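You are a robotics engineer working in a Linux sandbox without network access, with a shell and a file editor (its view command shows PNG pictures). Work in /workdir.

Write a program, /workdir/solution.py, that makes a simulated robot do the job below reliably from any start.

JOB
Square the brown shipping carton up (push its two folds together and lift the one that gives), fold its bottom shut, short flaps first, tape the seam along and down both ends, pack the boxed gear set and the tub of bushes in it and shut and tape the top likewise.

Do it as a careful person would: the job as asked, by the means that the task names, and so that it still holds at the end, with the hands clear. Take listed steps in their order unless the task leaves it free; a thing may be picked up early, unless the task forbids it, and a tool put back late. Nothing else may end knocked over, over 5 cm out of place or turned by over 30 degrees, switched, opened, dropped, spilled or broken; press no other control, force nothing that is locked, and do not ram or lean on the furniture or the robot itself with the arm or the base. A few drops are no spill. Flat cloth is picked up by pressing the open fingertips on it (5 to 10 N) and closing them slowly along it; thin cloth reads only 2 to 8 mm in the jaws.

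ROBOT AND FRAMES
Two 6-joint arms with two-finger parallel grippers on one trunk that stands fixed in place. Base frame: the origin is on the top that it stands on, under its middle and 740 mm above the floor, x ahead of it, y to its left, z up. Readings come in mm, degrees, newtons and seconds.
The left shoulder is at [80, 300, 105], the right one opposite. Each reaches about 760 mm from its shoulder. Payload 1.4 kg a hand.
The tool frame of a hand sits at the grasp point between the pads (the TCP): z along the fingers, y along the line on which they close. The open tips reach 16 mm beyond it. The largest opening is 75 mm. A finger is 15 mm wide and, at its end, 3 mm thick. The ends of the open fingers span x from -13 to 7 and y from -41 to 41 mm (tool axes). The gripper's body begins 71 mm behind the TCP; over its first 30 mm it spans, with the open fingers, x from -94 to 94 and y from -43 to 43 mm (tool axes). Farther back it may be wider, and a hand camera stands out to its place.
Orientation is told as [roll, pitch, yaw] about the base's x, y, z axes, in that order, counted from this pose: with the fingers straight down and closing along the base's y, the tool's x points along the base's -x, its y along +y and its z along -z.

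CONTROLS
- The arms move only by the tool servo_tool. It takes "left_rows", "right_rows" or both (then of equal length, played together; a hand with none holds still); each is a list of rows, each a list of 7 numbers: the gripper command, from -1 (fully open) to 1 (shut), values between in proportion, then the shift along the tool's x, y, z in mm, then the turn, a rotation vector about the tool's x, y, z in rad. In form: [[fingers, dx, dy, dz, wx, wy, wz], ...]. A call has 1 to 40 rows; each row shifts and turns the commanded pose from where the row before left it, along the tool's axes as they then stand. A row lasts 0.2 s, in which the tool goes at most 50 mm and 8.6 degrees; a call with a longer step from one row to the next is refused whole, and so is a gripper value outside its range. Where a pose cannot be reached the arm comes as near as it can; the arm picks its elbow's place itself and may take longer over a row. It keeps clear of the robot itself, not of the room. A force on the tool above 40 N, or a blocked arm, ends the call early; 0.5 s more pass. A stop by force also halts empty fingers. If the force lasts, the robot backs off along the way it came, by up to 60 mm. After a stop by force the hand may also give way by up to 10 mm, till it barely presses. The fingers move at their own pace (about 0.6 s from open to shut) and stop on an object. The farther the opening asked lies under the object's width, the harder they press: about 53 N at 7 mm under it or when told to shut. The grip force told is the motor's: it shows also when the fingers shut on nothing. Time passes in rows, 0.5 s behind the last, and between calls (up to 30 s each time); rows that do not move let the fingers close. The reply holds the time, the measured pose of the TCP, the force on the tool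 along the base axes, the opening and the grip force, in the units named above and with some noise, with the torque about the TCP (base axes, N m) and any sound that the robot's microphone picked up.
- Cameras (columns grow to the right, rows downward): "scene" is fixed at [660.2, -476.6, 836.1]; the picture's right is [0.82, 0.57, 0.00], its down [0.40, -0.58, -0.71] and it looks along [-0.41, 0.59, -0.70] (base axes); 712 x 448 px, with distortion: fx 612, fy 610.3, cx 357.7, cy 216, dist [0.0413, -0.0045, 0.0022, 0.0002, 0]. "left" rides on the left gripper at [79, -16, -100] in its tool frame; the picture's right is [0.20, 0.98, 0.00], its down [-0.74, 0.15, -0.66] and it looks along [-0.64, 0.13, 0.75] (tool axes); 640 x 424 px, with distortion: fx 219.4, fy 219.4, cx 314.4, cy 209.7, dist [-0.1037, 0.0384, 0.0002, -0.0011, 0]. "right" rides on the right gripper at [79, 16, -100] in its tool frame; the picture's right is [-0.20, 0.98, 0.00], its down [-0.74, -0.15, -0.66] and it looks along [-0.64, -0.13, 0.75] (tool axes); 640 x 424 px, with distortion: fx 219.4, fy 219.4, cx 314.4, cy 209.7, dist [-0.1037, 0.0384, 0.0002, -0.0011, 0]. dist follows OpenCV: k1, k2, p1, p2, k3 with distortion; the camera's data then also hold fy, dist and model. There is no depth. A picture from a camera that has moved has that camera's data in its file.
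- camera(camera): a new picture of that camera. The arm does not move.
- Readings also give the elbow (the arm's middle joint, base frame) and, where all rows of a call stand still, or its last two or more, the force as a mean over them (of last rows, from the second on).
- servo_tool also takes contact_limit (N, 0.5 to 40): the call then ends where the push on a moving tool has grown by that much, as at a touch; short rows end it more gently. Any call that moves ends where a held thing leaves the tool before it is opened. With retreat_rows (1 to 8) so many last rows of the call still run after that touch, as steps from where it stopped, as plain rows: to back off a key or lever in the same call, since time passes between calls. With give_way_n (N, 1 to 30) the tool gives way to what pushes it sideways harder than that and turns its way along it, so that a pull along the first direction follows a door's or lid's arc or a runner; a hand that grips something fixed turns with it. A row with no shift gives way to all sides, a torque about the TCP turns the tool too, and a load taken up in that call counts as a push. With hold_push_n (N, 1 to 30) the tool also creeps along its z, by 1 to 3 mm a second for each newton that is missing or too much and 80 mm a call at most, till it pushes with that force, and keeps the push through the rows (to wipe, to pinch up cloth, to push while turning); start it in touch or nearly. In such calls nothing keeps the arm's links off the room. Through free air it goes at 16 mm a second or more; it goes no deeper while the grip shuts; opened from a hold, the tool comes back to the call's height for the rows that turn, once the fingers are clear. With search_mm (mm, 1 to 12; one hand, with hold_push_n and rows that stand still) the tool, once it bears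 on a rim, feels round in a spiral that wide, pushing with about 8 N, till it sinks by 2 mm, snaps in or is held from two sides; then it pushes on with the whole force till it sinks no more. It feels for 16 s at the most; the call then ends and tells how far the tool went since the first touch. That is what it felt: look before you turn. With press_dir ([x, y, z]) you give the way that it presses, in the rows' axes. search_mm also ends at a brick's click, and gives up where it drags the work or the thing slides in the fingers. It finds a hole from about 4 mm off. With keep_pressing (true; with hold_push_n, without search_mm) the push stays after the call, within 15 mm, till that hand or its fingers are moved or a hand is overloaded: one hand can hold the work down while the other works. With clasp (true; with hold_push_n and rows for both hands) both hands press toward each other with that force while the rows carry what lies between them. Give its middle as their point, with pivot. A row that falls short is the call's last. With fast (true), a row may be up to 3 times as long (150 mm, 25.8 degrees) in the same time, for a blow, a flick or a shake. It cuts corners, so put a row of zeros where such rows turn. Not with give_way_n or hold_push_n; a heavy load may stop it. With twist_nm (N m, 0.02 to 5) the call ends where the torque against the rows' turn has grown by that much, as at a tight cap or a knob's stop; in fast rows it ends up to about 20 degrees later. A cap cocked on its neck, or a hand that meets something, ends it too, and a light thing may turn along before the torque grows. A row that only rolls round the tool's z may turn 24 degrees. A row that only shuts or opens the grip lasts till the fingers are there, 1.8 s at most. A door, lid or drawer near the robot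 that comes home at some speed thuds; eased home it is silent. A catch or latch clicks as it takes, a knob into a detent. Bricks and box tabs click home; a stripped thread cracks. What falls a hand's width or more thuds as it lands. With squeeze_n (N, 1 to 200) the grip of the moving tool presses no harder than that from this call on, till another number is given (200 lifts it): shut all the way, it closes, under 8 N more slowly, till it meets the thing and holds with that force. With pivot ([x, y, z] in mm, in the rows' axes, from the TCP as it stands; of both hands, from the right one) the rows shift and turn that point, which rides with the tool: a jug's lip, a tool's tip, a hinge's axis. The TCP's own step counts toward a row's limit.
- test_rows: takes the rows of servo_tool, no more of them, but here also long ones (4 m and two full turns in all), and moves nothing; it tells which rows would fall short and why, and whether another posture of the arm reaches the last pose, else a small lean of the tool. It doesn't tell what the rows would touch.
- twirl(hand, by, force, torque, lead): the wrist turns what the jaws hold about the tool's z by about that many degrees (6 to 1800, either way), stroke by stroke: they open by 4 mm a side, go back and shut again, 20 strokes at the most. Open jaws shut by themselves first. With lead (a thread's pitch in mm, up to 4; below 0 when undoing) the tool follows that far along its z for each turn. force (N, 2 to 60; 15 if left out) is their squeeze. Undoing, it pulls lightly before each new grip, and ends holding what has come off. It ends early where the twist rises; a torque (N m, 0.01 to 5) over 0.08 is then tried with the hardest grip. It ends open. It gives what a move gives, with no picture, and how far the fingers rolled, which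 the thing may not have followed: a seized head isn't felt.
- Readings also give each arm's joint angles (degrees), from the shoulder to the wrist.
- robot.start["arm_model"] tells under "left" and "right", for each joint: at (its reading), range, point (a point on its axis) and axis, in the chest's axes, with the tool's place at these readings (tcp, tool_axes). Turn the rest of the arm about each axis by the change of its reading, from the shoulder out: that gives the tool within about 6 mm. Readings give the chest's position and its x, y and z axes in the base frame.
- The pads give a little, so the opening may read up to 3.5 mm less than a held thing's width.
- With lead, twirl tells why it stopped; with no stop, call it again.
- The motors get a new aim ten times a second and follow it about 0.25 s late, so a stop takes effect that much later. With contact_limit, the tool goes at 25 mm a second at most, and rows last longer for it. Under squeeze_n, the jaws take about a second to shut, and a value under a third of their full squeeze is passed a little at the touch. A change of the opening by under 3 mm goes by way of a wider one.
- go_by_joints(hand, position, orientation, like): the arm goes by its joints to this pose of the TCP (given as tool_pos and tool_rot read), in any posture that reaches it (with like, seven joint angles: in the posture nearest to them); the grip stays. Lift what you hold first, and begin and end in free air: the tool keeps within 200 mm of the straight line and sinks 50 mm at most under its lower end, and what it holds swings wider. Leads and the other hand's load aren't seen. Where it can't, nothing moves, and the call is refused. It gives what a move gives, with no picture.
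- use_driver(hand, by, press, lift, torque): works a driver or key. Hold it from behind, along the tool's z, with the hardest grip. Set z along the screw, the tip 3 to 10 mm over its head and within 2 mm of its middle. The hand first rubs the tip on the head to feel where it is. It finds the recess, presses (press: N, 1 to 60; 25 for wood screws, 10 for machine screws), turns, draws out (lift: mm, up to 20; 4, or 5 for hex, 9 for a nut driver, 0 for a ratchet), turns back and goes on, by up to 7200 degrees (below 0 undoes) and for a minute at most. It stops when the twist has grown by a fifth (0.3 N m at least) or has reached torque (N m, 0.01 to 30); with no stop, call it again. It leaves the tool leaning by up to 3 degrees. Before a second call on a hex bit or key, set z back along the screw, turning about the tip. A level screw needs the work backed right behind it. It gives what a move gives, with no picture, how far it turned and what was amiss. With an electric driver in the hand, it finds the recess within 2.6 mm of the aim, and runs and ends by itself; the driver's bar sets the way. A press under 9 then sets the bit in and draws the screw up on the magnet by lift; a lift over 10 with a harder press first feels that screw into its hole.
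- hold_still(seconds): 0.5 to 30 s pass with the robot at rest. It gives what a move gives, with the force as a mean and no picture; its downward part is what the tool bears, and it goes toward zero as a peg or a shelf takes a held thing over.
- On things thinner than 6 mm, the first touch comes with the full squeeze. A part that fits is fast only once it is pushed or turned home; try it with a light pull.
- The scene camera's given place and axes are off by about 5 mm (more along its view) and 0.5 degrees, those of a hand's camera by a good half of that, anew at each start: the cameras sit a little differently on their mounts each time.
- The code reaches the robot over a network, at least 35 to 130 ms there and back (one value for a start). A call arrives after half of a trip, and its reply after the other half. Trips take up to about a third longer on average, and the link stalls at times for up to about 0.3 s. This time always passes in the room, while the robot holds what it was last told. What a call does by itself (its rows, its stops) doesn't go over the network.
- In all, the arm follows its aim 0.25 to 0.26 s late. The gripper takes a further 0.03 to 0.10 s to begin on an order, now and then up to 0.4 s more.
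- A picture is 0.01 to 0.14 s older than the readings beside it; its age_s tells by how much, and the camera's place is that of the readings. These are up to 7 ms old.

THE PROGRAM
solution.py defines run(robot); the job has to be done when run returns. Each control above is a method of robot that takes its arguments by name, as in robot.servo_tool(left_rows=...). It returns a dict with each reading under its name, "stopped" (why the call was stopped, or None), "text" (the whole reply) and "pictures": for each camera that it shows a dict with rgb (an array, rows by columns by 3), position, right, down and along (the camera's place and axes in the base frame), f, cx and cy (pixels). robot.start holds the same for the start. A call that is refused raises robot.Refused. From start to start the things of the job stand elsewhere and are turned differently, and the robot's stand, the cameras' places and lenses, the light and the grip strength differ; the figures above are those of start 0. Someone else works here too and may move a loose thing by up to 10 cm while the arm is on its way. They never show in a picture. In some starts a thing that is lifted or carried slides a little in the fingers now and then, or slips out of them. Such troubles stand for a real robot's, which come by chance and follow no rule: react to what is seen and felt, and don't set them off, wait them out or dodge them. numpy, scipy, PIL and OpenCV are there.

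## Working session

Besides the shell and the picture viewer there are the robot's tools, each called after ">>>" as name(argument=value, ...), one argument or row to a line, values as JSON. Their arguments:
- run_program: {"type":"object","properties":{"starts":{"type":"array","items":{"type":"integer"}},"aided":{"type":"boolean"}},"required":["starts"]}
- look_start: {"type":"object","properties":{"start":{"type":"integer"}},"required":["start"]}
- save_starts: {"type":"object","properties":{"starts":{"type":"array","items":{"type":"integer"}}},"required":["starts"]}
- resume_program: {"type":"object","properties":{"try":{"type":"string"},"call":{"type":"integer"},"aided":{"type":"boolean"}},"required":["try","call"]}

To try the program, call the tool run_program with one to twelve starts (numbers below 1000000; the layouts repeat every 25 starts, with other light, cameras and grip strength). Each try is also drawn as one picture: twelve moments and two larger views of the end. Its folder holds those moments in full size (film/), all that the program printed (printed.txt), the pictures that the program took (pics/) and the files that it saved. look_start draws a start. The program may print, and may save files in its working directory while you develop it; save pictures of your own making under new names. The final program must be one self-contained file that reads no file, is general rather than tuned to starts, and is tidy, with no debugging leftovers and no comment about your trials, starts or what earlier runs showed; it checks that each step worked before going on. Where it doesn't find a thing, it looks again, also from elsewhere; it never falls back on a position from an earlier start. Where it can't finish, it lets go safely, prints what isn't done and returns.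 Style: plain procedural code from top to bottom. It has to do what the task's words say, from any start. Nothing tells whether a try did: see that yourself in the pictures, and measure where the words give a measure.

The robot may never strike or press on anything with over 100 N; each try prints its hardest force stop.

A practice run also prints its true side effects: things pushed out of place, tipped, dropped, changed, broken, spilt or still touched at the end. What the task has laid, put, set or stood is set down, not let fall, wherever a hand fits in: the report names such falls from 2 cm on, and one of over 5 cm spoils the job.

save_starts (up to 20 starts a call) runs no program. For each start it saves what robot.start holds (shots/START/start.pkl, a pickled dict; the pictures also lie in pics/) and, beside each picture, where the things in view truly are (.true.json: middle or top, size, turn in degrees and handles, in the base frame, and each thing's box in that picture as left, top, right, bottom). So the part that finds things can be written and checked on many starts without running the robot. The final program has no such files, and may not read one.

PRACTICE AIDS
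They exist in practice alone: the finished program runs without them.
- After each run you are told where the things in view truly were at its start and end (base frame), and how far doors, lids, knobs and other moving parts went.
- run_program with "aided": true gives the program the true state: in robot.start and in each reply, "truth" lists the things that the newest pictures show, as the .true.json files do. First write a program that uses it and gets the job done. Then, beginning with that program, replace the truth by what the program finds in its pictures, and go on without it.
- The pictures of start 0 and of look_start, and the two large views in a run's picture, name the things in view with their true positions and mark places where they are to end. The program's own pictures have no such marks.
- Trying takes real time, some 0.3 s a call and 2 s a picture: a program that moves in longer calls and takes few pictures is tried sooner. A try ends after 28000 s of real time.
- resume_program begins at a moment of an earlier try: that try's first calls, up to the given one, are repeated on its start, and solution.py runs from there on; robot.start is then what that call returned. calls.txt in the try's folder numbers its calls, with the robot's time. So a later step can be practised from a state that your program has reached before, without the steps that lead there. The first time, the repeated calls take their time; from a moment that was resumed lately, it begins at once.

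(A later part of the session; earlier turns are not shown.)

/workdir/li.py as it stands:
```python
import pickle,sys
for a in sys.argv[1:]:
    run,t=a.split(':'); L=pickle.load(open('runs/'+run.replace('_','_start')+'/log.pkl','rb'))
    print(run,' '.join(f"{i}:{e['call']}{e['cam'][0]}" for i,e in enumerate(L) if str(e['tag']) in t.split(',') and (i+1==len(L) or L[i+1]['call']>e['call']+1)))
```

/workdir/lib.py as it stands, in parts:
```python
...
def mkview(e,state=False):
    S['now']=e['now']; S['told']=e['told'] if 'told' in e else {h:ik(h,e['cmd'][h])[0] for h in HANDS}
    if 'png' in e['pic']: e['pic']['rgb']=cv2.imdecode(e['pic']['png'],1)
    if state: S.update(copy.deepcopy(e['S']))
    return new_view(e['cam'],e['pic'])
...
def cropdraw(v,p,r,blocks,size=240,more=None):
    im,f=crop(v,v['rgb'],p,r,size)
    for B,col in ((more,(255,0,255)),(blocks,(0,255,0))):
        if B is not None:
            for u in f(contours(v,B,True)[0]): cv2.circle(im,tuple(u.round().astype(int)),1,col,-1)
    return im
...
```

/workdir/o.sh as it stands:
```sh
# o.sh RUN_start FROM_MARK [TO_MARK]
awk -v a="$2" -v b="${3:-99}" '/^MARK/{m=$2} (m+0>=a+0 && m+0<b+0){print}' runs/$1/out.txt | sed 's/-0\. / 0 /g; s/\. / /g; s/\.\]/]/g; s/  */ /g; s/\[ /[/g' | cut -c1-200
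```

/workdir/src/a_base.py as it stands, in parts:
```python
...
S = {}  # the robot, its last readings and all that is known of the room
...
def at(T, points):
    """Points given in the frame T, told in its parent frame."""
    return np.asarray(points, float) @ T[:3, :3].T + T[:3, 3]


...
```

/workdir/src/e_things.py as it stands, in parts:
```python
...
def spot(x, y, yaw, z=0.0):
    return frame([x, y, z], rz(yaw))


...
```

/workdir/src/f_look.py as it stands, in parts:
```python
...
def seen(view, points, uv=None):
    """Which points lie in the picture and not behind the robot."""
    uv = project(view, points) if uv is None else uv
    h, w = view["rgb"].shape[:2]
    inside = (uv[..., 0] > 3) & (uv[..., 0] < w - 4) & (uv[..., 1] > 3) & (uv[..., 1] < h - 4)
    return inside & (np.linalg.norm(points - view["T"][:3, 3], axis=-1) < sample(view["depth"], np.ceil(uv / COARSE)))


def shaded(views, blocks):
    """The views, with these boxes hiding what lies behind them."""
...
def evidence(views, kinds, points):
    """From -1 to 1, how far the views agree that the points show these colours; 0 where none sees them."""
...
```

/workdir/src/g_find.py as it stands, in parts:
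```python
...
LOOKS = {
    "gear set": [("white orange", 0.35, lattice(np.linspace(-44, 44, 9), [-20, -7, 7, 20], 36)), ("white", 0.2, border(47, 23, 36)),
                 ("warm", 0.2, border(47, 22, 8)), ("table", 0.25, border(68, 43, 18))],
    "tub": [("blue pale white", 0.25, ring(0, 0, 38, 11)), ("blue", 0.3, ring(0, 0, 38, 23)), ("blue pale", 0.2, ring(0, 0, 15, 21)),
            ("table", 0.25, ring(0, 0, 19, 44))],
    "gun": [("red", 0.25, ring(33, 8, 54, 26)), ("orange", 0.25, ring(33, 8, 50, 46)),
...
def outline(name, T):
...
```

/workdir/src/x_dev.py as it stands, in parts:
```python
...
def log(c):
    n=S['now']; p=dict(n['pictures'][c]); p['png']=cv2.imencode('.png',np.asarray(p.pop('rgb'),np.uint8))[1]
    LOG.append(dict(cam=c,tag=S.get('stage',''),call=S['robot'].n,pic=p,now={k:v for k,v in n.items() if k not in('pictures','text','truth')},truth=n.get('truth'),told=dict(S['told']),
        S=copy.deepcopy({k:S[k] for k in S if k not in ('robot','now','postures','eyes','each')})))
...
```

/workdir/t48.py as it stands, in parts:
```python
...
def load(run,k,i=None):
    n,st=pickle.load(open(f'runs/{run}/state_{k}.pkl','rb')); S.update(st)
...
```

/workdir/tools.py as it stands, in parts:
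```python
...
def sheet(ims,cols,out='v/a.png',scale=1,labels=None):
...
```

```bash
cd /workdir && sh o.sh 096_start73 9 | cut -c1-260 | head -60; cat src/m_pack.py
```

```text
MARK 9 call 540 t 1154.9
move gun right [180.1 -119.1] -179 13
find gun [165.5 -538 ] 21 [1.1 -1.3 -1 ] 0.61 0.71
hold gun 21.9
grip [0 4 2] 1.03 [-2 0.6 -0.7 0 0 0.4] 0.82 [-55.9 -17.6 16.7] -2.0
 G centre [-3 -1 27] handle [-96 -16 25] torques [-113 -55 74 -4 -11 -0]
hold gun 21.9
grip [2 0 0] 1.08 [-1.6 -0.2 0.3 0 -0.4 0 ] 0.38 [-58.4 -16.8 19.7] -4.4
 G centre [-7 -2 27] handle [-100 -20 29] torques [52 -3 81 -5 -3 5]
hold gun 21.9
find gun [180 -117.4] -178 [0.1 -1.7 0.3] 0.27 0.43
find gun [181.5 -118.7] 180 [3.5 -0.8 0.4] 0.2 0.24
find gun [181.9 -116 ] 181 [-1.9 1 0.6] 0.41 0.34
 ! 580 ['left hand out of reach, approached as far as the arm can: row 31 (row 31: the arm would meet the other arm; short by 5.0 mm and 2.0 degrees)']
 F 580 [27, 4] pick
EXC Trouble('the robot stopped short (out of reach)') attempt:2602 > tape:2541 > fetch:2345 > pick:2221 > straight:405 > through:2707 > through:397 > follow:389 > send:368
ANCHOR left [0.4 -1.7 0.4 0.1 -0.1 -0.2]
 V 0.8 [291 28 50] yaw -142 a 92 [90 90 90 90 93 92 56 52] | err [0 -1 0] 0.4 0.3 [0 0 0 0 5 4 3 3]
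easiest left 34 [-90 57 -60]
easiest right 18 [90 50 -135]
slack 8.5
 on [1 -4 -20] [3 -7 -26]
 on [-4 -5 -17] [1 -6 -26]
 T [253 91 50] rpy [-180 0 -141] a 91.9 [90 90 90 90 88 89 53 50]
 V 0.78 [252 91 49] yaw -141 a 92 [90 90 90 90 89 91 56 51] | err [-1 -1 -1] 0.5 -0.2 [0 0 0 0 0 2 3 1]
find gun [178.2 -139.7] 167 [4 -0.3 2.7] 0.13 0.46
find gun [179 -140.7] 166 [1.4 -2 -1.7] 0.36 0.22
find gun [178.7 -143.5] 162 [-4.5 2.4 -2.2] 0.05 0.22
find gun [150 280] -164 [0 0 0] 0.15 0.0
find gun [361.1 -225.6] -8 [1.2 -0.5 -0.2] 0.13 0.0
EXC Trouble('the gun is not to be seen') attempt:2602 > tape:2541 > fetch:2345 > pick:2219 > hover_over:2209 > seek:1221
 V 0.76 [252 92 49] yaw -141 a 93 [90 90 90 90 88 91 51 50] | err [-1 0 -1] 0.4 0.8 [0 0 0 0 0 3 -2 0]
find gun [177.8 -139.6] 167 [4.4 -0.2 2.7] 0.11 0.48
find gun [179 -141] 166 [1.4 -1.7 -1.7] 0.35 0.22
find gun [178.1 -143.9] 162 [-4 2.9 -1.9] 0.05 0.21
find gun [150 280] -164 [0 0 0] 0.15 0.0
find gun [355 -235] -12 [0 0 0] 0.14 0.0
EXC Trouble('the gun is not to be seen') attempt:2602 > tape:2541 > fetch:2345 > pick:2219 > hover_over:2209 > seek:1221
 V 0.75 [252 92 49] yaw -141 a 93 [90 90 90 90 89 91 51 50] | err [-1 0 -1] 0.3 0.8 [0 0 0 0 0 3 -2 0]
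real 1682 cpu 99 MB 283


# ---------------------------------------------------------------- picking up and setting down

HOVER = 65 * EZ
GRIP_WIDTHS = {"gear set": (30, 60), "tub": (30, 60), "gun": (15, 30)}
FLOOR = 2 * CARD


def good_grip(offset, tilt):
    return frame([offset, 0, 28], lean(0, tilt, 180))


def grips(name, for_work=False):
    """Tool poses in a thing's frame: those to pack or to tape with, or all that do to move it."""
    if name == "gun":
        return [GUN_GRIP @ frame(R=ry(-4) @ rz(spin)) for spin in ((0,) if for_work else (0, 180))]
    spins = range(0, 360, 180 if name == "gear set" else 30)
    offset = 23 if for_work and name == "gear set" else 0
    return [frame(R=rz(spin)) @ good_grip(offset, tilt) for tilt in ((38,) if for_work else (8, 30, 19, 42)) for spin in spins]


def thing_balls(name):
    if name == "gun":
        return GUN_BALLS
    reach = GOODS[name][0] / 2 - 27
    return np.array([[x, 0, 24, 33] for x in (-reach, 0, reach)])


def in_hand(hand, name, grip):
    """Note that the hand holds a thing; grip is the tool's pose in the thing's frame."""
    balls = thing_balls(name)
    S["things"].pop(name, None)
    S["holds"][hand], S["grip"] = name, grip
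    S["held"][hand] = np.column_stack([at(inv(grip), balls[:, :3]), balls[:, 3]])
    if name == "gun":
        S["load"][hand], S["tip"][hand] = (GUN_WEIGHT, at(inv(grip), GUN_MIDDLE)), at(inv(grip), ROLLER)


def empty(hand):
    S["holds"][hand], S["held"][hand], S["load"][hand] = None, np.zeros((0, 4)), (0.0, np.zeros(3))
    S["tip"][hand], S["push"][hand] = np.zeros(3), np.zeros(6)


def grip_ease(hand, T, name=None):
    """How well an arm gets down to a pose, at the thing of that name."""
    poses = (T, shifted(T, HOVER))
    if min(ik(hand, P)[1] for P in poses) < -2:
        return -99.0
    low, high = (ease(hand, P, S["things"]["carton"], 60.0 if name == "gun" else 75.0, ignore=name) for P in poses)
    return min(low.min(), high[0] + 10, high[1:].min(), 28.0)


def best_grip(hand, name, T, choices):
    """That one of the grips which suits the hand best for the thing at T, and its ease."""
    scores = [grip_ease(hand, T @ grip, name) - 0.05 * k - 0.02 * abs(ik(hand, T @ grip)[0][5]) for k, grip in enumerate(choices)]
    return choices[int(np.argmax(scores))], max(scores)


def make_room(hand, T):
    """Take the other hand away if it is near where this one is to go."""
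    other, there = OTHER[hand], np.vstack(body(hand, true_ik(hand, T)[0]))
    if ball_gap(there, body(other, S["aim"][other])[0][:FIXED]) < 50:
        travel(other, HOME + [25 * SIDE[other], -20, 15, 0, 0, 0], margin=14)


def holds_on(hand):
    name = S["holds"][hand]
    say('hold', name, opening(hand))  #D
    return GRIP_WIDTHS[name][0] < opening(hand) < GRIP_WIDTHS[name][1]


def check_hold(hand):
    if not holds_on(hand):
        raise Trouble("the %s has slipped out of the fingers" % S["holds"][hand])


def release(hand, name):
    jaws({hand: 60.0 if name == "gun" else 75.0}, squeeze_n=200)
    empty(hand)


def gun_shows(view, T, rays):
    """Which rays of a view meet the red parts of the gun at T, and which the top of its roll of tape."""
    eye = inv(T) @ view["T"]
    origin, rays = eye[:3, 3], rays @ eye[:3, :3].T + 1e-9
    reach = (53 - origin[2]) / rays[:, 2:]
    radius = np.linalg.norm(origin[:2] + np.where(reach > 0, reach, 1e4) * rays[:, :2] - [33, 8], axis=1)
    near, far = np.sort((HANDLE - origin)[:, None] / rays, axis=0)
    return (radius < 38) | ((radius > 54) & (near.max(1) < far.min(1))), (radius > 39) & (radius < 54)


def see_grip(hand, views):
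    """Note how the gun hangs in the fingers, where it may have slid or sagged; True if it is still held well."""
    G, pivot = tool(hand) @ inv(S["first grip"]), frame(S["first grip"][:3, 3])
    views = shaded(views, S["things"]["carton"])
    own = next(view for view in views if view["camera"] == hand)
    rays = own["rays"][::2, ::2][own["depth"][::2, ::2] > 150]
    red, orange = (2 * suit(own, kinds, project(own, at(own["T"], rays))) - 1 for kinds in ("red", "orange card"))

    def hanging(x):
        return G @ pivot @ nudge(x) @ inv(pivot)

    def score(x):
        reds, ring = gun_shows(own, hanging(x), rays)
        return (red @ reds + 0.5 * orange @ ring) / ((red > 0).sum() + 20) - 0.003 * np.linalg.norm(x * [1, 1, 1, 1, 2, 1])

    best = np.zeros(6)
    for step, span in ((8.0, 3), (4.0, 2), (2.0, 2)):
        moves = lattice(*[step * np.arange(-span, span + 1)] * 3) @ np.eye(6)[[0, 2, 4]]
        best = max(best + moves, key=score)
    sc = score(best)  #D
    G = hanging(best)
    x, share = fit(views, lambda x: outline("gun", hanging(x)), "red orange card", [6, 1.5, 4, 1, 4, 1], (6, 4, 4))
    in_hand(hand, "gun", inv(hanging(x)) @ tool(hand))
    say('grip', best[::2], round(sc, 2), x, round(share, 2), S["grip"][:3, 3], atan2(S["grip"][0, 2], -S["grip"][2, 2]).round(1)); gun(hand)  #D
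    return S["grip"][2, 3] < 37 and abs(S["grip"][0, 2]) < sin(14)


def hover_over(hand, name, choices):
    """Bring the open hand over a thing and look at it from there, till it lies as expected; gives the grip."""
    for _ in range(4):
        grip = best_grip(hand, name, S[name], choices)[0]
        make_room(hand, S[name] @ grip)
        travel(hand, shifted(S[name] @ grip, HOVER), margin=16)
        settle(hand)
        was, yaws = S[name], [0] if name == "tub" else yaw_of(S[name]) + np.arange(-40, 41, 4)
        now = find(shaded(take(hand, "scene"), S["things"]["carton"]), name, was[:2, 3], (110, 110), yaws)
        far, angle = apart(was, seek(name) if now is None else note(name, now))
        if far < 14 and angle < 8:
            return grip
    raise Trouble("the %s does not stay where it is seen" % name)


def pick(hand, name, choices):
    """Grip a thing from above and lift it; grip it anew if it is missed or slips."""
    for _ in range(4):
        release(hand, name)
        grip = S["first grip"] = hover_over(hand, name, choices)
        T = S[name] @ grip
        straight({hand: shifted(T, 34 * EZ)}, 10)
        settle(hand)
        straight({hand: T}, 8)
        if tool(hand)[2, 3] > T[2, 3] + 15:
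            say('came down on it')  #D
            straight({hand: shifted(T, HOVER)}, 10)
            continue
        jaws({hand: 0.0}, squeeze_n=200 if name == "gun" else 35)
        in_hand(hand, name, grip)
        straight({hand: shifted(T, HOVER)}, 10)
        if not holds_on(hand):
            note(name, S[name])
        elif name != "gun" or see_grip(hand, take(hand, "scene")):
            return
        else:
            set_down(hand, S[name])
    release(hand, name)
    raise Trouble("the %s does not stay in the fingers" % name)


def set_down(hand, place):
    """Lower what the hand holds over a place on the table, and let go."""
    name, T = S["holds"][hand], place @ S["grip"]
    straight({hand: shifted(T, 8 * EZ)}, 10)
    check_hold(hand)
    straight({hand: shifted(T, -4 * EZ)}, 3)
    weight, S["tip"][hand] = S["load"][hand]
    if weight:
        straight({hand: shifted(T, -EZ)}, 3, {hand: -weight * EZ}, least=4)
    release(hand, name)
    straight({hand: shifted(T, HOVER)}, 14)
    note(name, place)


def put(hand, place):
    """Carry what the hand holds to a place on the table, or to another if that is out of reach, and set it down."""
    name = S["holds"][hand]
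    if min(true_ik(hand, shifted(place @ S["grip"], up * HOVER))[1] for up in (0, 1)) < -2:
        place = place_for(name, hand, S["grip"], hand, grips(name), [])[1]
    make_room(hand, place @ S["grip"])
    travel(hand, shifted(place @ S["grip"], HOVER), margin=22, pace=0.7)
    settle(hand, within=3.0)
    check_hold(hand)
    if name == "gun":
        see_grip(hand, take(hand, "scene"))
    set_down(hand, place)


def spare_room(name, spots, yaw, keep_out):
    """How far a thing that is laid at these spots keeps from all else; less than 20 at the table's edge and in the boxes."""
    balls = thing_balls(name)
    feet = [block(frame(foot(h)), [-45, -105, -105], [45, 105, 100]) for h in HANDS]
    blocks = POLE + feet + [b for other, thing in S["things"].items() if other != name for b in thing]
    laid = np.tile(np.column_stack([balls[:, :3] @ rz(yaw).T * [1, 1, 0.3], balls[:, 3]]), (len(spots), 1, 1))
    laid[..., :3] += spots[:, None]
    gaps, clear = (block_gaps(laid.reshape(-1, 4), near).reshape(len(spots), -1).min(1) for near in (blocks, keep_out + feet))
    return np.min([gaps - 3, 2 * clear + 20, 2 * (inside_table(laid[..., :3]) - laid[..., 3]).min(1) + 10], axis=0)


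def free_places(name, hands, keep_out):
    """Places for a thing that are clear of all else, those handiest for these hands first."""
    spots, found = lattice(np.arange(0, 580, 20), np.arange(-700, 701, 20), 0), []
    for yaw in range(0, 360, {"gun": 15, "gear set": 30, "tub": 45}[name]):
        gaps, held = spare_room(name, spots, yaw, keep_out), spots + rz(yaw) @ grips(name)[0][:3, 3]
        cost = np.max([np.abs(np.linalg.norm((held - foot(h))[:, :2], axis=1) - 320) for h in hands], axis=0)
        found += [(cost[k] - 3 * min(gaps[k], 55), *spots[k, :2], yaw) for k in np.flatnonzero(gaps > 8)]
    return [spot(*place) for _, *place in sorted(found)]


def place_for(name, hand, grip, taker, wanted, keep_out):
    """How handy the best free place is where this hand can set the thing down for the taker, and that place."""
    def better(best, place):
        score = spare_room(name, place[None, :3, 3], yaw_of(place), keep_out)[0]
        for h, choices in ((hand, [grip]), (taker, wanted)):
            score = min(score, best_grip(h, name, place, choices)[1]) if score > best[0] else score
        return (score, place) if score > best[0] else best

    best = (-40.0, S[name])
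    near = (p for p in free_places(name, {hand, taker}, keep_out)
            if ik(hand, p @ grip)[1] > 4 and any(ik(taker, p @ g)[1] > 4 for g in wanted))
    for place, _ in zip(near, range(250)):
        best = better(best, place)
        if best[0] > 20:
            return best
    for spread in np.geomspace(25, 2, 250):
        best = better(best, best[1] @ spot(*spread * RANDOM.normal(size=3) * [1, 1, 0.6]))
    return best


def best_move(taker, name, wanted, keep_out):
    """The handiest way to move a thing for the taker: its ease, the hand, its grip and the new place."""
    best = (-99.0, None, None, None)
    for hand in (taker, OTHER[taker]):
        for choices in [[g] for g in grips(name)] if name == "gun" else [grips(name)]:
            grip, easy = best_grip(hand, name, S[name], choices)
            if easy + 6 > max(best[0], 0) and best[0] < 16:
                score, place = place_for(name, hand, grip, taker, wanted, keep_out)
                best = max(best, (min(score, easy + 6), hand, grip, place), key=lambda move: move[0])
    return best


def hand_to(taker, name, wanted, keep_out):
    """Move a thing, from hand to hand if need be, till it lies clear of the boxes and the taker can take one of these grips."""
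    def handiness():
        balls = np.column_stack([at(S[name], thing_balls(name)[:, :3]), thing_balls(name)[:, 3]])
        return -99 if keep_out and block_gaps(balls, keep_out).min() < -18 else best_grip(taker, name, S[name], wanted)[1]

    for enough in (12 if keep_out else 2, 2, 2):
        if handiness() > enough:
            return
        score, hand, grip, place = best_move(taker, name, wanted, keep_out)
        if score < 9 and name != "gun" and best_grip(taker, name, S[name], grips(name))[1] < 0:
            score, hand, grip, place = best_move(taker, name, grips(name), [])
        if score < max(handiness(), 0):
            break
        say('move', name, hand, place[:2, 3], round(yaw_of(place)), round(score))  #D
        pick(hand, name, [grip] if name == "gun" else grips(name))
        put(hand, place if name == "gun" else on_table(place @ grip @ inv(S["grip"])))
    if handiness() < -4:
        raise NoWay("there is no free place for the %s" % name)


def fetch(hand, name, wanted):
    hand_to(hand, name, wanted, [])
    pick(hand, name, wanted)


# ---------------------------------------------------------------- packing

def reaching(hand, T):
    """The pose, leaned away from the shoulder as far as the wrist needs to bend and to clear the carton."""
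    axis, middle = unit(np.cross(T[:3, 3] - foot(hand), EZ)), T[:3, 3] + 50 * EZ
    for angle in np.radians(np.arange(0, 46, 2)):
        P = frame(middle, turn(axis * angle)) @ frame(-middle) @ T
        q, spare = true_ik(hand, P)
        if spare > 5 and block_gaps(body(hand, q)[0][HAND_BALLS:FIXED], S["things"]["carton"]).min() > 0:
            break
    return P


def lower_in(hand, name, end):
    """Set one of the goods down at one end of the open carton."""
    def upright(x, z, skew):
        return spot(*seam[:2, 3], yaw_of(seam) + end, FLOOR) @ spot(x, 0, skew, z) @ good_grip(0, 38)

    def inside(x, z):
        return reaching(hand, upright(x, z, handy))

    way = [(48, 205), (52, 153), (62, 135), (62, 85), (56, 50)]
    seam = seam_frame(observe(hands=[OTHER[hand]]))
    handy = min((0, -5, 5, -10, 10, -14, 14), key=lambda skew: max(abs(ik(hand, upright(*way[0], skew))[0][5]), 108))
    make_room(hand, inside(*way[0]))
    travel(hand, inside(*way[0]), margin=20, pace=0.7)
    settle(hand, within=2.5)
    check_hold(hand)
    for point in way[1:] + [(56, 8)]:
        straight({hand: inside(*point)}, 9)
    show(hand)  #D
    straight({hand: inside(56, -3)}, 3)
    show(hand); tell()  #D
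    jaws({hand: 70.0})
    empty(hand)
    for point in way[::-1]:
        straight({hand: inside(*point)}, 14)


def is_packed(hand, name, end):
    """Look into the carton for the colour of one of the goods: first at its own end, then all over."""
    seam = seam_frame(S["box"])
    points = at(spot(*seam[:2, 3], yaw_of(seam) + end), lattice(np.arange(95, -96, -5), np.arange(-60, 61, 5), FLOOR + GOODS[name][2]))
    make_room(hand, tip_at(points.mean(0) + 220 * EZ, lean(-45 * SIDE[hand], 30, 0)))
    for part in (points[:500:13], points[::23], points[-500::13]):
        watch(hand, part, 82)
        area = 25 * (evidence(shaded(take(hand), S["things"]["carton"]), "cool" if name == "tub" else "paper", points) > 0.3).sum()
        say('packed', name, area)  #D
        if area > (400 if name == "tub" else 1200):
            return True
    return False


def pack(name, end):
    hand = S["packer"][name]
    if name not in S["fetched"] or not is_packed(hand, name, end):
        bring_carton(S["nest"], 30, 9)
        fetch(hand, name, grips(name, True))
        S["fetched"].append(name)
        lower_in(hand, name, end)
        if not is_packed(hand, name, end):
            raise Trouble("the %s is not seen in the carton" % name)
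    S["things"].pop(name, None)
```

```bash
cd /workdir && cat src/g_find.py; python3 li.py 096_73:9
```

```text
# ---------------------------------------------------------------- finding the things

SLANT = frame([0, -96, 0], rx(-28))  # the leaflet's face
LOOKS = {
    "gear set": [("white orange", 0.35, lattice(np.linspace(-44, 44, 9), [-20, -7, 7, 20], 36)), ("white", 0.2, border(47, 23, 36)),
                 ("warm", 0.2, border(47, 22, 8)), ("table", 0.25, border(68, 43, 18))],
    "tub": [("blue pale white", 0.25, ring(0, 0, 38, 11)), ("blue", 0.3, ring(0, 0, 38, 23)), ("blue pale", 0.2, ring(0, 0, 15, 21)),
            ("table", 0.25, ring(0, 0, 19, 44))],
    "gun": [("red", 0.25, ring(33, 8, 54, 26)), ("orange", 0.25, ring(33, 8, 50, 46)),
            ("red", 0.3, lattice(np.arange(-145, -40, 7), -17, 29)), ("table", 0.2, lattice(np.arange(-165, -60, 12), [-58, 24], 15))],
    "leaflet": [("white", 0.35, at(SLANT, lattice(np.linspace(-200, 200, 17), 0, [8, 290]))),
                ("white", 0.2, at(SLANT, lattice([-203, 203], 0, np.linspace(8, 290, 6)))),
                ("table", 0.25, lattice(np.linspace(-200, 200, 17), -110, 0)), ("table", 0.2, lattice([-226, 226], [-95, -80, -65], 0))],
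    "flat": [("card", 0.3, lattice(np.linspace(-150, 150, 9), np.linspace(-90, 90, 5), 10)), ("card", 0.35, border(170, 114, 10)),
             ("table", 0.35, border(193, 136, 10))]}
CORNERS = lattice([-1, 1], [-1, 1], [-1, 1])
OUTLINES = {"gear set": "warm", "tub": "blue pale", "gun": "red orange"}


def outline(name, T):
    if name == "gun":
        return drum(T @ frame([33, 8, 0]), 54, 5, 53) + [block(T, *HANDLE), block(T, [-148, -21, 14], [-36, -13, 44])]
    length, width, height = GOODS[name]
    if name == "tub":
        return drum(T, width / 2, height - 10, height) + drum(T, width / 2 - 3, 0, height - 10)
    return [block(T, [-length / 2, -width / 2, 0], [length / 2, width / 2, height])]


def note(name, T):
    """Keep where a thing is, and keep the arms off it."""
    S[name] = T
    if name == "gun":
        S["things"][name] = [block(T, [-154, -30, 0], [-20, -4, 48]), block(T, [-30, -63, 0], [154, 63, 58])]
    elif name == "leaflet":
        S["things"][name] = [block(T @ SLANT, [-210, 0, 0], [210, 10, 300]), block(T, [-210, -40, 0], [210, 96, 100])]
    else:
        length, width, height = GOODS[name]
        S["things"][name] = [block(T, [-length / 2, -width / 2, 0], [length / 2, width / 2, height])]
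    return T


def find(views, name, middle, span, yaws=None):
    """Where a loose thing lies, or None if the views do not show it."""
    if yaws is None:
        yaws = {"tub": [0], "gear set": np.arange(0, 180, 6), "gun": np.arange(0, 360, 4)}[name]
    rough = locate(views, LOOKS[name], middle, span, yaws, 5.0)
    x, share = fit(views, lambda x: outline(name, rough @ spot(*x)), OUTLINES[name], [8, 8, 0.01 if name == "tub" else 6], (9, 6, 4))
    score = match(views, LOOKS[name], rough @ spot(*x))
    say('find', name, (rough @ spot(*x))[:2, 3], round(yaw_of(rough) + x[2]), x, round(score, 2), round(share, 2))  #D
    return rough @ spot(*x) if score > 0.3 and share > 0.3 else None


def draw_postures():
    """Postures to look from, with each hand camera's frame in them."""
    qs = RANDOM.uniform([-110, -35, 55, -5, -62, -108], [110, 40, 135, 83, 62, 108], (14000, 6))
    qs = S["postures"] = qs[np.abs(qs[:, 1:4].sum(1) - 165) < 48]
    poses = np.array([fk("left", q) for q in qs])
    for h in HANDS:
        mount = inv(read_pose(h)) @ camera_frame(S["now"]["pictures"][h])
        S["eyes"][h] = frame(foot(h) - foot("left")) @ poses @ mount


def outlook(hand, points):
    """For each posture, the share of the points in the free part of the picture, their distance and how steeply it looks."""
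    eyes = S["eyes"][hand]
    X = (points - eyes[:, None, :3, 3]) @ eyes[:, :3, :3]
    u, v = (X[..., k] / np.maximum(X[..., 2], 1) for k in (0, 1))
    free = (np.abs(u) < 1.35) & (v > -0.95) & (v < np.where(np.abs(u) > 0.85, 0.6, -0.08))
    line = eyes[:, :3, 3] - points.mean(0)
    return free.mean(1), np.linalg.norm(line, axis=1), atan2(line[:, 2], np.hypot(line[:, 0], line[:, 1]))


def go_to_best(hand, costs, clearance=40.0):
    """Go to the cheapest posture that is well clear of everything."""
    gap = room(hand)
    good = (q for q in S["postures"][np.argsort(costs)[:600]] if gap(q) > clearance and fk(hand, q)[2, 3] > 90)
    for q, _ in zip(good, range(3)):
        try:
            return travel(hand, q, margin=18)
        except NoWay:
            continue
    raise Trouble("the %s hand finds no place to look from" % hand)


def watch(hand, points, steep=55.0, aside=-999.0, front=EZ):
    """Turn a hand's camera on the points: from their front, so far to the hand's own side, and near the present posture."""
    share, distance, slope = outlook(hand, points)
    way = np.abs(S["postures"] - S["aim"][hand]).max(1)
    side = SIDE[hand] * (S["eyes"][hand][:, 1] @ [0, 30, 100, 1] - points[:, 1].mean())
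    before = (S["eyes"][hand][:, :3, 3] - points.mean(0)) @ front
    go_to_best(hand, 6 * (1 - share) + np.abs(distance - 340) / 120 + np.maximum(steep - slope, 0) / 15 + way / 90
               + np.maximum(aside - side, 0) / 30 + np.maximum(100 - before, 0) / 15)


def survey():
    """Take pictures of the whole table, and of the flat carton from many postures."""
    reach = max(read_pose(h)[0, 3] for h in HANDS)
    S["things"] = {"unseen": [block(np.eye(4), [-900, -900, 0], [900, 900, 55]), block(np.eye(4), [-900, -900, 0], [-150, 900, 900]),
                              block(frame([reach, 0, 100], ry(25)), [0, -900, -100], [500, 900, 900])]}
    sides = {h: border(150, 130, 20) + [170, 500 * SIDE[h], 0] for h in HANDS}
    views = []
    for h in HANDS:
        watch(h, sides[h])
    views += take("scene", *HANDS)
    for h in HANDS:
        watch(h, border(130, 170, 20) + [190, 0, 0])
        views += take(h)
        balance(views)
        middle = locate(views, LOOKS["flat"], (200, 0), (200, 350), np.arange(0, 180, 3), 8.0)
        share, distance, slope = outlook(h, at(middle, border(180, 123, 10)))
        used = [S["aim"][h]]
        for _ in range(9):
            novelty = np.min([np.linalg.norm((S["postures"] - q) / [25, 18, 20, 22, 30, 60], axis=1) for q in used], axis=0)
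            way = np.abs(S["postures"] - S["aim"][h]).max(1)
            go_to_best(h, 20 * np.maximum(0.65 - share, 0) + np.maximum(distance - 330, 0) / 120 + np.maximum(35 - slope, 0) / 4
                       - novelty + way / 150, 30.0)
            used.append(S["aim"][h])
            views += take(h)
        watch(h, sides[h] + [110, -130 * SIDE[h], 0])
        views += take(h)
    views += take("scene")
    balance(views)
    return views, middle


def flat_at(middle):
    return lying(middle @ frame([-(LONG + WIDE) / 2, 0, 0]), FLAT)


def on_table(T):
    return spot(T[0, 3], T[1, 3], yaw_of(T))


def slot_darkness(views, middle):
    """How dark the flat carton is where the slots between the flaps of its upper layer would be."""
    ys = np.r_[-118:-55:9, 64:120:9]
    points = at(middle, lattice(np.arange(-16, 17, 2) - (LONG - WIDE) / 2, ys, 10)).reshape(-1, len(ys), 3)
    depths = []
    for view in views:
        light = sample(view["light"], project(view, points))[:, seen(view, points).all(0)]
        depths += list(np.median(light, axis=0) - light[4:-4].min(0)) if light.size else []
    return np.median(depths) if depths else 0.0


def map_table(views):
    """Find the blue table top, the leaflet that stands on it and the wall behind that."""
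    xs, ys = np.arange(-420, 700, 8.0), np.arange(-900, 900, 8.0)
    blue = evidence(views, "table", lattice(xs, ys, 0)).reshape(len(xs), len(ys)) > 0.2
    cells = np.argwhere(cv2.morphologyEx(blue.astype(np.uint8), cv2.MORPH_OPEN, np.ones((7, 7))))
    middle, size, yaw = cv2.minAreaRect(np.column_stack([xs[cells[:, 0]], ys[cells[:, 1]]]).astype(np.float32))
    top = spot(*middle, wrap(4 * yaw) / 4)
    half = np.abs(rz(yaw - yaw_of(top))[:2, :2] @ size) / 2 + 4
    S["table"] = (top, half)
    leaflet = locate(views, LOOKS["leaflet"], middle, half, np.arange(0, 360, 4), 8.0)
    leaflet = locate(views, LOOKS["leaflet"], leaflet[:2, 3], (16, 16), yaw_of(leaflet) + np.arange(-4, 4.5), 3.0)
    say('table', top[:2, 3], half, 'leaflet', leaflet[:2, 3], round(yaw_of(leaflet)), match(views, LOOKS["leaflet"], leaflet).round(2))  #D
    if match(views, LOOKS["leaflet"], leaflet) > 0.2:
        note("leaflet", leaflet)
        back = np.sign(leaflet[0, 1]) * half[0]
        S["things"]["wall"] = [block(top, [back, -2000, 0], [2 * back, 2000, 1500])]


def inside_table(points):
    """How far each point lies within the table's edge."""
    top, half = S["table"]
    return (half - np.abs(at(inv(top), points)[..., :2])).min(-1)


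def look_round():
    """Measure the robot's errors and find all things."""
    views, middle = survey()
    flat, share = calibrate(views, flat_at(middle))
    middle = on_table(flat["T"])
    if slot_darkness(views, middle @ spot(0, 0, 180)) > slot_darkness(views, middle):
        flat, share = calibrate(views, flat_at(middle @ spot(0, 0, 180)))
    found = {name: find(views, name, (220, 0), (280, 700)) for name in OUTLINES}
    if share < 0.8 or any(T is None for T in found.values()):
        raise Trouble("not all things are seen clearly")
    S["things"] = {}
    note_carton(flat)
    for name, T in found.items():
        note(name, T)
    S["gun's place"] = found["gun"]
    map_table(views)


def seek(name):
    """Look over the whole table for a loose thing that is not where it was."""
    for middle in (S[name][:3, 3], [200, 0, 0], [200, 500, 0], [200, -500, 0]):
        hands = [h for h in HANDS if SIDE[h] * middle[1] > -100 and not len(S["held"][h])]
        for h in hands:
            watch(h, border(110, 110, 20) + middle, aside=60 * (len(hands) - 1) or -999)
        T = find(shaded(take("scene", *hands), S["things"]["carton"]), name, (240, middle[1] / 2), (320, 700))
        if T is not None:
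            return note(name, T)
    raise Trouble("the %s is not to be seen" % name)


# ---------------------------------------------------------------- following the carton

def varied(box, x):
    """The carton shifted, turned and sheared, and with its flaps bent, by the parts of x."""
    T, angle = box["T"], box["angle"] + x[3]
    rise = abs(T[2, 1]) * WIDE / 2 * (sin(angle) - sin(box["angle"]))
    return carton(frame(T[:3, 3] + [x[0], x[1], rise], rz(x[2]) @ T[:3, :3]), angle, box["flaps"] + x[4:])


def loose_flaps(box):
    """The flaps that are on top and not taped, long ones first."""
    return [k for k in (2, 3, 0, 1, 6, 7, 4, 5) if box["T"][2, 2] * (1 if k < 4 else -1) > 0.5 and k not in S["taped"]]


def carton_points(box):
    return np.vstack([at(T, lattice([-1, 0, 1], 0, [-1, 0, 1]) * (half - 4)) for T, half in carton_blocks(box)])


def flap_angle(views, box, k):
    """The angle at which a flap's rim lies on edges in the views, with card just inside it."""
    others = carton_blocks(box)
    w = others.pop(4 + k)[1][0]
    rim = np.vstack([lattice(np.linspace(6 - w, w - 6, 14), -CARD / 2, FLAP), lattice([-w, w], -CARD / 2, [35, 50, 65])])
    inward = np.where(rim[:, 2:] == FLAP, -EZ, -np.sign(rim[:, :1]) * EX)
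    angles = np.arange(-30, 120, 2.0)
    points, inner, along = (np.array([at(flap_frame(box, k, a), p) for a in angles])
                            for p in (rim, rim + 7 * inward, rim + np.cross(inward, EY)))
    scores = -np.abs(angles - box["flaps"][k]) / 150
    for view in views:
        eye, uv = view["T"][:3, 3], project(view, points)
        far = np.linalg.norm(points - eye, axis=2)
        free = first_hit(eye, unit(points - eye).reshape(-1, 3), others)[0].reshape(far.shape) > far - 3
        normal = unit(project(view, along) - uv + 1e-9)[..., ::-1] * [-1, 1]
        line = uv + np.array([-1.8, 0, 1.8])[:, None, None, None] * normal
        contrast = np.tanh(np.ptp(sample(view["light"], line), axis=0) / 0.25 + np.ptp(sample(view["warmth"], line), axis=0) / 80)
        card = suit(view, "card orange", project(view, inner))
        scores += min(2 * view["f"] / far.mean(), 1) * (seen(view, points, uv) * free * (contrast - 0.25 - 0.7 * (1 - card))).mean(1)
    return angles[scores.argmax()]


def cover_card(views, box, span):
    """The carton, shifted, turned and sheared till it covers most of the card in the views and least of all else."""
    worths = []
    for view in views:
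        far = np.linalg.norm((view["T"] - box["T"])[:3, 3])
        card = likeness(view, "card orange")[::COARSE, ::COARSE] / 255
        worths.append((2 * card - 1) * (view["depth"] > far) * view["rays"][..., 2] ** 2 * (far / view["f"]) ** 2)

    def covered(box):
        corners = np.array([at(T, CORNERS * half) for T, half in carton_blocks(box)])
        masks = [np.zeros(worth.shape, np.uint8) for worth in worths]
        for view, mask in zip(views, masks):
            for uv in (project(view, corners) * 16 / COARSE).astype(np.int32):
                cv2.fillConvexPoly(mask, cv2.convexHull(uv), 1, shift=4)
        return sum((mask * worth).sum() for mask, worth in zip(masks, worths))

    best = covered(box)
    for spread in np.geomspace(span / 2.5, 3, 450):
        trial = varied(box, np.r_[spread * RANDOM.normal(size=4) * RANDOM.choice([0.2, 1], 4) * [1, 1, 0.5, 0.7], np.zeros(8)])
        score = covered(trial) if 10 < trial["angle"] < 160 else best
        if score > best:
            best, box = score, trial
    return box


def fit_carton(views, box, span):
    """The carton as the views show it, starting from a guess, and how well that fits."""
    here, flat = on_table(box["T"]), box["angle"] < 10
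    if flat:
        box = flat_at(locate(views, LOOKS["flat"], here[:2, 3], (span, span), yaw_of(here) + np.arange(-0.3 * span, 0.3 * span + 1, 3)))
    else:
        box = cover_card(views, box, span)
    bends = [6 if k in loose_flaps(box) else 0.001 if k in S["taped"] else 1 for k in range(8)]
    doubt = np.r_[10, 10, 5, np.array([6.0] + bends) * (0.001 if flat else 1)]
    for reaches in ((16, 11, 7), (7, 5, 4)):
        x, share = fit(views, lambda x: carton_blocks(varied(box, x)), "card orange", doubt, reaches, not flat)
        box = varied(box, x)
        for k in loose_flaps(box) if reaches[0] > 10 else []:
            covered = k % 4 < 2 and box["flaps"][k // 4 * 4 + np.array([2, 3])].max() > 70
            box["flaps"][k] = 90 if covered else flap_angle(views, box, k)
    return box, share * (-3 < box["angle"] < 150)


def fit_shut(views, box):
    """The carton as the views show it, if it is near its place and its flaps are as known; and how well that fits."""
    def near(x):
        return varied(box, np.r_[x, np.zeros(8)])

    x, share = fit(views, lambda x: carton_blocks(near(x)), "card orange", [8, 8, 4, 3], (18, 13, 9, 6, 4))
    return near(x), share


def observe(others=(), hands=HANDS):
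    """Look at the carton and note its state; others are further states that it may be in."""
    views = []
    if abs(S["box"]["T"][2, 2]) < 0.5 and not S["taped"]:
        others = [*others, *(lying(low_fold(S["box"]), a) for a in (FLAT, 65, 45, 95, 25))]
    for steep, span, enough in ((38, 110, 0.52), (60, 250, 0.36)):
        for h in hands:
            watch(h, carton_points(S["box"])[::3], steep, 130)
        views += take("scene", *hands)
        best = (None, 0.0)
        for guess in (S["box"], *others):
            if best[1] < 0.75:
                best = max(best, fit_carton(views, guess, span), key=lambda found: found[1])
        judge(*best)  #D
        if best[1] > enough:
            return note_carton(best[0])
    raise Trouble("the carton is not seen as it should be")
096_73 134:546s 136:553s 138:558s 140:571s 142:574r 145:579r 148:589r 151:601r 153:606s 155:609r 158:614r 160:617l 162:620r 165:628r 167:634s 169:637r 172:642r 174:645l 176:648r 179:656r
```

```bash
cd /workdir && sed -n 140,294p src/f_look.py
```

```text
        reach = first_hit(view["T"][:3, 3], view["rays"].reshape(-1, 3) @ view["T"][:3, :3].T, blocks)[0]
        view.setdefault("kinds", {})
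        out.append({**view, "depth": np.minimum(view["depth"], reach.reshape(view["depth"].shape).astype(np.float32))})
    return out


# ---------------------------------------------------------------- finding shapes in pictures

def evidence(views, kinds, points):
    """From -1 to 1, how far the views agree that the points show these colours; 0 where none sees them."""
    total, weight = 0.0, 0.03
    for view in views:
        uv = project(view, points)
        sees = seen(view, points, uv) * np.minimum(1.4 * view["f"] / np.linalg.norm(points - view["T"][:3, 3], axis=-1), 1) ** 2
        total, weight = total + sees * (2 * suit(view, kinds, uv) - 1), weight + sees
    return total / weight


def match(views, parts, T):
    return sum(weight * evidence(views, kinds, at(T, points)).mean() for kinds, weight, points in parts)


def locate(views, parts, middle, span, yaws, cell=6.0):
    """The place on the table at which the parts (colours, weight, points) suit the views best."""
    pad = int(max(np.hypot(*points[:, :2].T).max() for _, _, points in parts) / cell) + 2
    xs, ys = (m + cell * np.arange(-int(s / cell) - pad, int(s / cell) + pad + 1) for m, s in zip(middle, span))
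    scores = np.zeros((len(yaws), len(xs) - 2 * pad, len(ys) - 2 * pad), np.float32)
    for kinds, weight, points in parts:
        levels = np.round(points[:, 2] / cell)
        for level in np.unique(levels):
            here = points[levels == level]
            plane = evidence(views, kinds, lattice(xs, ys, here[:, 2].mean())).reshape(len(xs), len(ys))
            plane = (plane * weight / len(points)).astype(np.float32)
            for score, yaw in zip(scores, yaws):
                for i, j in np.round((here @ rz(yaw).T)[:, :2] / cell).astype(int) + pad:
                    score += plane[i:i + score.shape[0], j:j + score.shape[1]]
    k, i, j = np.unravel_index(gaussian_filter(scores, 0.6, mode="nearest").argmax(), scores.shape)
    return spot(xs[i + pad], ys[j + pad], yaws[k])


def contours(view, blocks, inner):
    """Points on the boxes' outlines, their boxes, their ways outward, and whether nothing lies behind them."""
    eye, rows = view["T"][:3, 3], []
    for k, (T, half) in enumerate(blocks):
        local = at(inv(T), eye)
        for a, b, c in ((0, 1, 2), (1, 2, 0), (2, 0, 1)):
            n = int(half[a] / 4)
            for sb, sc in ((1, 1), (1, -1), (-1, 1), (-1, -1)):
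                if n and (sb * local[b] > half[b]) != (sc * local[c] > half[c]):
                    corner = sb * half[b] * T[:3, b] + sc * half[c] * T[:3, c]
                    out = unit(np.cross(T[:3, 3] + corner - eye, T[:3, a]))
                    points = T[:3, 3] + corner + np.outer((np.arange(n) * 2 + 1 - n) / n * half[a], T[:3, a])
                    rows.append(np.hstack([points, np.tile([k, *(out * np.sign(out @ corner)), *T[:3, a]], (n, 1))]))
    rows = np.vstack(rows)
    rows = rows[seen(view, rows[:, :3])]
    points, out, far = rows[:, :3], rows[:, 4:7], np.linalg.norm(rows[:, :3] - eye, axis=1)
    beyond = np.min([first_hit(eye, unit(points + out * gap - eye), blocks)[0]
                     for gap in (0.05, np.maximum(8, 5 * far / view["f"])[:, None])], axis=0)
    keep = (beyond > far + 12 if inner else np.isinf(beyond)) & seen(view, points + 5 * out)
    return points[keep], rows[keep, 3].astype(int), out[keep], rows[keep, 7:], np.isinf(beyond[keep])


def edges(view, blocks, kinds, reach, inner=False):
    """Seek the boxes' outlines within reach pixels.

    Gives the points whose edges are found, their boxes, their misses in pixels,
    how each miss grows as its point moves, and how many points were tried.
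    """
    points, owner, out, along, outer = contours(view, blocks, inner)
    uv = project(view, points)
    normal = unit(project(view, points + along) - uv + 1e-9)[:, ::-1] * [-1, 1]
    normal *= np.sign(((project(view, points + out) - uv) * normal).sum(1))[:, None]
    steps = np.arange(-2 * int(reach) - 8, 2 * int(reach) + 9) / 2
    line, steps = uv[:, None] + steps[:, None] * normal[:, None], steps[6:-6]
    suits, warmth, light = suit(view, kinds, line), sample(view["warmth"], line), sample(view["light"], line)
    slope = np.where(outer[:, None], np.abs(warmth[:, 5:-7] - warmth[:, 7:-5]) / 4, np.abs(light[:, 5:-7] - light[:, 7:-5]) / 0.04)
    score = slope * suits[:, :-12] * np.where(outer[:, None], 1 - suits[:, 12:], suits[:, 12:])
    best = (score * (1 - 0.5 * np.abs(steps) / reach)).argmax(1)
    share = slope ** 2 * (np.abs(steps - steps[best, None]) <= 2) + 1e-9
    growth = np.column_stack([((project(view, points + 0.1 * e) - uv) * normal).sum(1) * 10 for e in np.eye(3)])
    found = score.max(1) > 1
    return points[found], owner[found], -(share @ steps / share.sum(1))[found], growth[found], len(points)


def robust_step(J, misses, x, doubt, scale):
    """The change of x that best undoes the misses, heeding stray ones little and keeping x within its doubt."""
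    step = np.zeros(len(x))
    for widen in (4, 2, 1, 1, 1):
        weight = 0.1 / ((widen * scale) ** 2 + (misses + J @ step) ** 2)
        step = -np.linalg.solve((J.T * weight) @ J + np.diag(doubt ** -2.0), (J.T * weight) @ misses + x / doubt ** 2)
    return step


def fit(views, shape, kinds, doubt, reaches=(14, 9, 6, 4), inner=False):
    """The x at which the boxes shape(x) lie on the edges in the views, and the share of their outlines that does."""
    x, doubt = np.zeros(len(doubt)), np.array(doubt, float)
    for reach in reaches:
        blocks = shape(x)
        moves = np.array([[B @ inv(A) - np.eye(4) for (A, _), (B, _) in zip(blocks, shape(x + 0.1 * e))] for e in np.eye(len(x))])
        J, misses, scales, tried = [], [], [], 0
        for view in views:
            pixels = max(3.0, reach * view["f"] / np.linalg.norm(view["T"][:3, 3] - blocks[0][0][:3, 3]))
            points, owner, miss, growth, count = edges(view, blocks, kinds, pixels, inner and reach < 10)
            J.append(10 * np.einsum("ni,xnij,nj->nx", growth, moves[:, owner, :3], np.column_stack([points, np.ones(len(points))])))
            misses, scales, tried = np.r_[misses, miss], np.r_[scales, np.full(len(miss), pixels / 4)], tried + count
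        step = robust_step(np.vstack(J), misses, x, doubt, scales)
        x = x + step
    return x, (np.abs(misses + np.vstack(J) @ step) < 2.5 * scales).sum() / (tried + 5)


# ---------------------------------------------------------------- measuring the robot's own errors

JOINT_DOUBT = np.array([[2, 2, 2, 2, 2, 4], [0.2] * 3 + [0.8] * 3, [0.4] * 6, [0.3] * 6, [0.7] * 6, [0.7] * 6,
                        [2, 2, 2, 0.5, 0.5, 0.5], [3, 3, 3, 0.4, 0.4, 0.4]])


def hinges(points, axes):
    """How the room moves (shift, turn) with a degree round each of these axes."""
    return np.radians(np.hstack([np.cross(points, axes), axes]))


def nudges(T):
    """How the room moves (shift, turn) with each part of a nudge of this frame."""
    return np.vstack([np.hstack([T[:3, :3].T, np.zeros((3, 3))]), hinges(T[:3, 3], T[:3, :3].T)])


def calibrate(views, box):
    """Fit the errors of the joints and the cameras to the flat carton's outline in all views.

    Gives the carton and, for each camera, the share of the outline that fits.
    """
    doubt = np.r_[JOINT_DOUBT.ravel(), JOINT_DOUBT.ravel(), 5, 5, 10, 0.5, 0.5, 0.5, 50, 50, 10]
    x, base, shares = np.zeros(len(doubt)), spot(*box["T"][:2, 3], 0), {}
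    for degrees in (8, 7, 5, 3.5, 2, 1.2, 0.8, 0.8):
        S["errors"].update(left=x[:48].reshape(8, 6), right=x[48:96].reshape(8, 6), scene=x[96:102])
        flat = moved(box, base @ spot(*x[102:]) @ inv(base) @ box["T"])
        rows, misses, scales, shares = [], [], [], {}
        for view in views:
            place(view)
            camera, pixels = view["camera"], 3.8 * degrees
            points, _, miss, growth, count = edges(view, carton_blocks(flat), "card", pixels)
            moves = np.zeros((len(x), 6))
            moves[102:] = nudges(frame(flat["T"][:3, 3]))[[0, 1, 5]]
            if camera in HANDS:
                turns = view["terms"][:, :, None] * hinges(*chain(camera, view["joints"][camera])[1:])
                k = 48 * HANDS.index(camera)
                moves[k:k + 48] = -np.vstack([turns.reshape(36, 6), nudges(frame(foot(camera))), nudges(view["T"])])
            else:
                moves[96:102] = -nudges(view["T"])
            rows.append(np.hstack([growth, np.cross(points, growth)]) @ moves.T)
            misses, scales = np.r_[misses, miss], np.r_[scales, np.full(len(miss), pixels / 6)]
            shares.setdefault(camera, []).append(((np.abs(miss) < 1.2).sum() + 3) / (count + 3))
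        x = x + robust_step(np.vstack(rows), misses, x, doubt, scales)
    say('cal', np.median(np.abs(misses)).round(2), {c: (np.array(s) * 100).astype(int) for c, s in shares.items()})  #D
    return flat, min(np.mean(shares[h]) for h in HANDS)
```

```bash
cd /workdir && cat > t61.py <<'E'
from lib import *
L=pickle.load(open('runs/096_start73/log.pkl','rb'))
ims=[];labs=[]
for i in (139,140,141,142,143,144,145,152,153,154,155,157):
    v=mkview(L[i],True); T=spot(181,-118,180) if i<150 else spot(179,-140,166)
    v2=shaded([v],S['things']['carton'])[0]
    ims.append(cropdraw(v2,T[:3,3],260,outline('gun',T),300)); labs.append(f"{i} c{L[i]['call']} {L[i]['cam']}")
    print(i,L[i]['cam'],[ (round(float(seen(v2,at(T,p)).mean()),2), round(float(evidence([v2],k,at(T,p)).mean()),2)) for k,w,p in LOOKS['gun']])
sheet(ims,4,labels=labs)
E
python3 t61.py
```

```text
139 left [(0.38, 0.36), (0.5, 0.19), (1.0, 0.97), (0.44, 0.32)]
140 scene [(0.62, -0.27), (0.69, -0.5), (0.0, 0.0), (0.0, 0.0)]
141 scene [(0.69, -0.21), (0.69, -0.49), (0.0, 0.0), (0.0, 0.0)]
142 right [(1.0, 0.96), (1.0, -0.63), (0.47, 0.44), (0.5, 0.48)]
143 scene [(1.0, -0.95), (0.62, -0.59), (0.0, 0.0), (0.0, 0.0)]
144 left [(0.81, 0.77), (0.69, 0.65), (0.87, 0.82), (0.44, 0.42)]
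145 right [(1.0, 0.97), (1.0, -0.46), (1.0, 0.96), (0.72, 0.59)]
152 left [(0.31, 0.3), (0.38, 0.24), (0.4, 0.39), (0.94, 0.81)]
153 scene [(0.94, -0.38), (0.81, -0.54), (0.27, 0.25), (0.5, 0.47)]
154 scene [(0.94, -0.39), (0.81, -0.54), (0.07, 0.06), (0.0, 0.0)]
155 right [(1.0, 0.96), (1.0, -0.71), (1.0, 0.96), (0.94, 0.83)]
157 left [(0.5, 0.47), (0.5, 0.47), (0.07, 0.06), (0.39, 0.37)]
```

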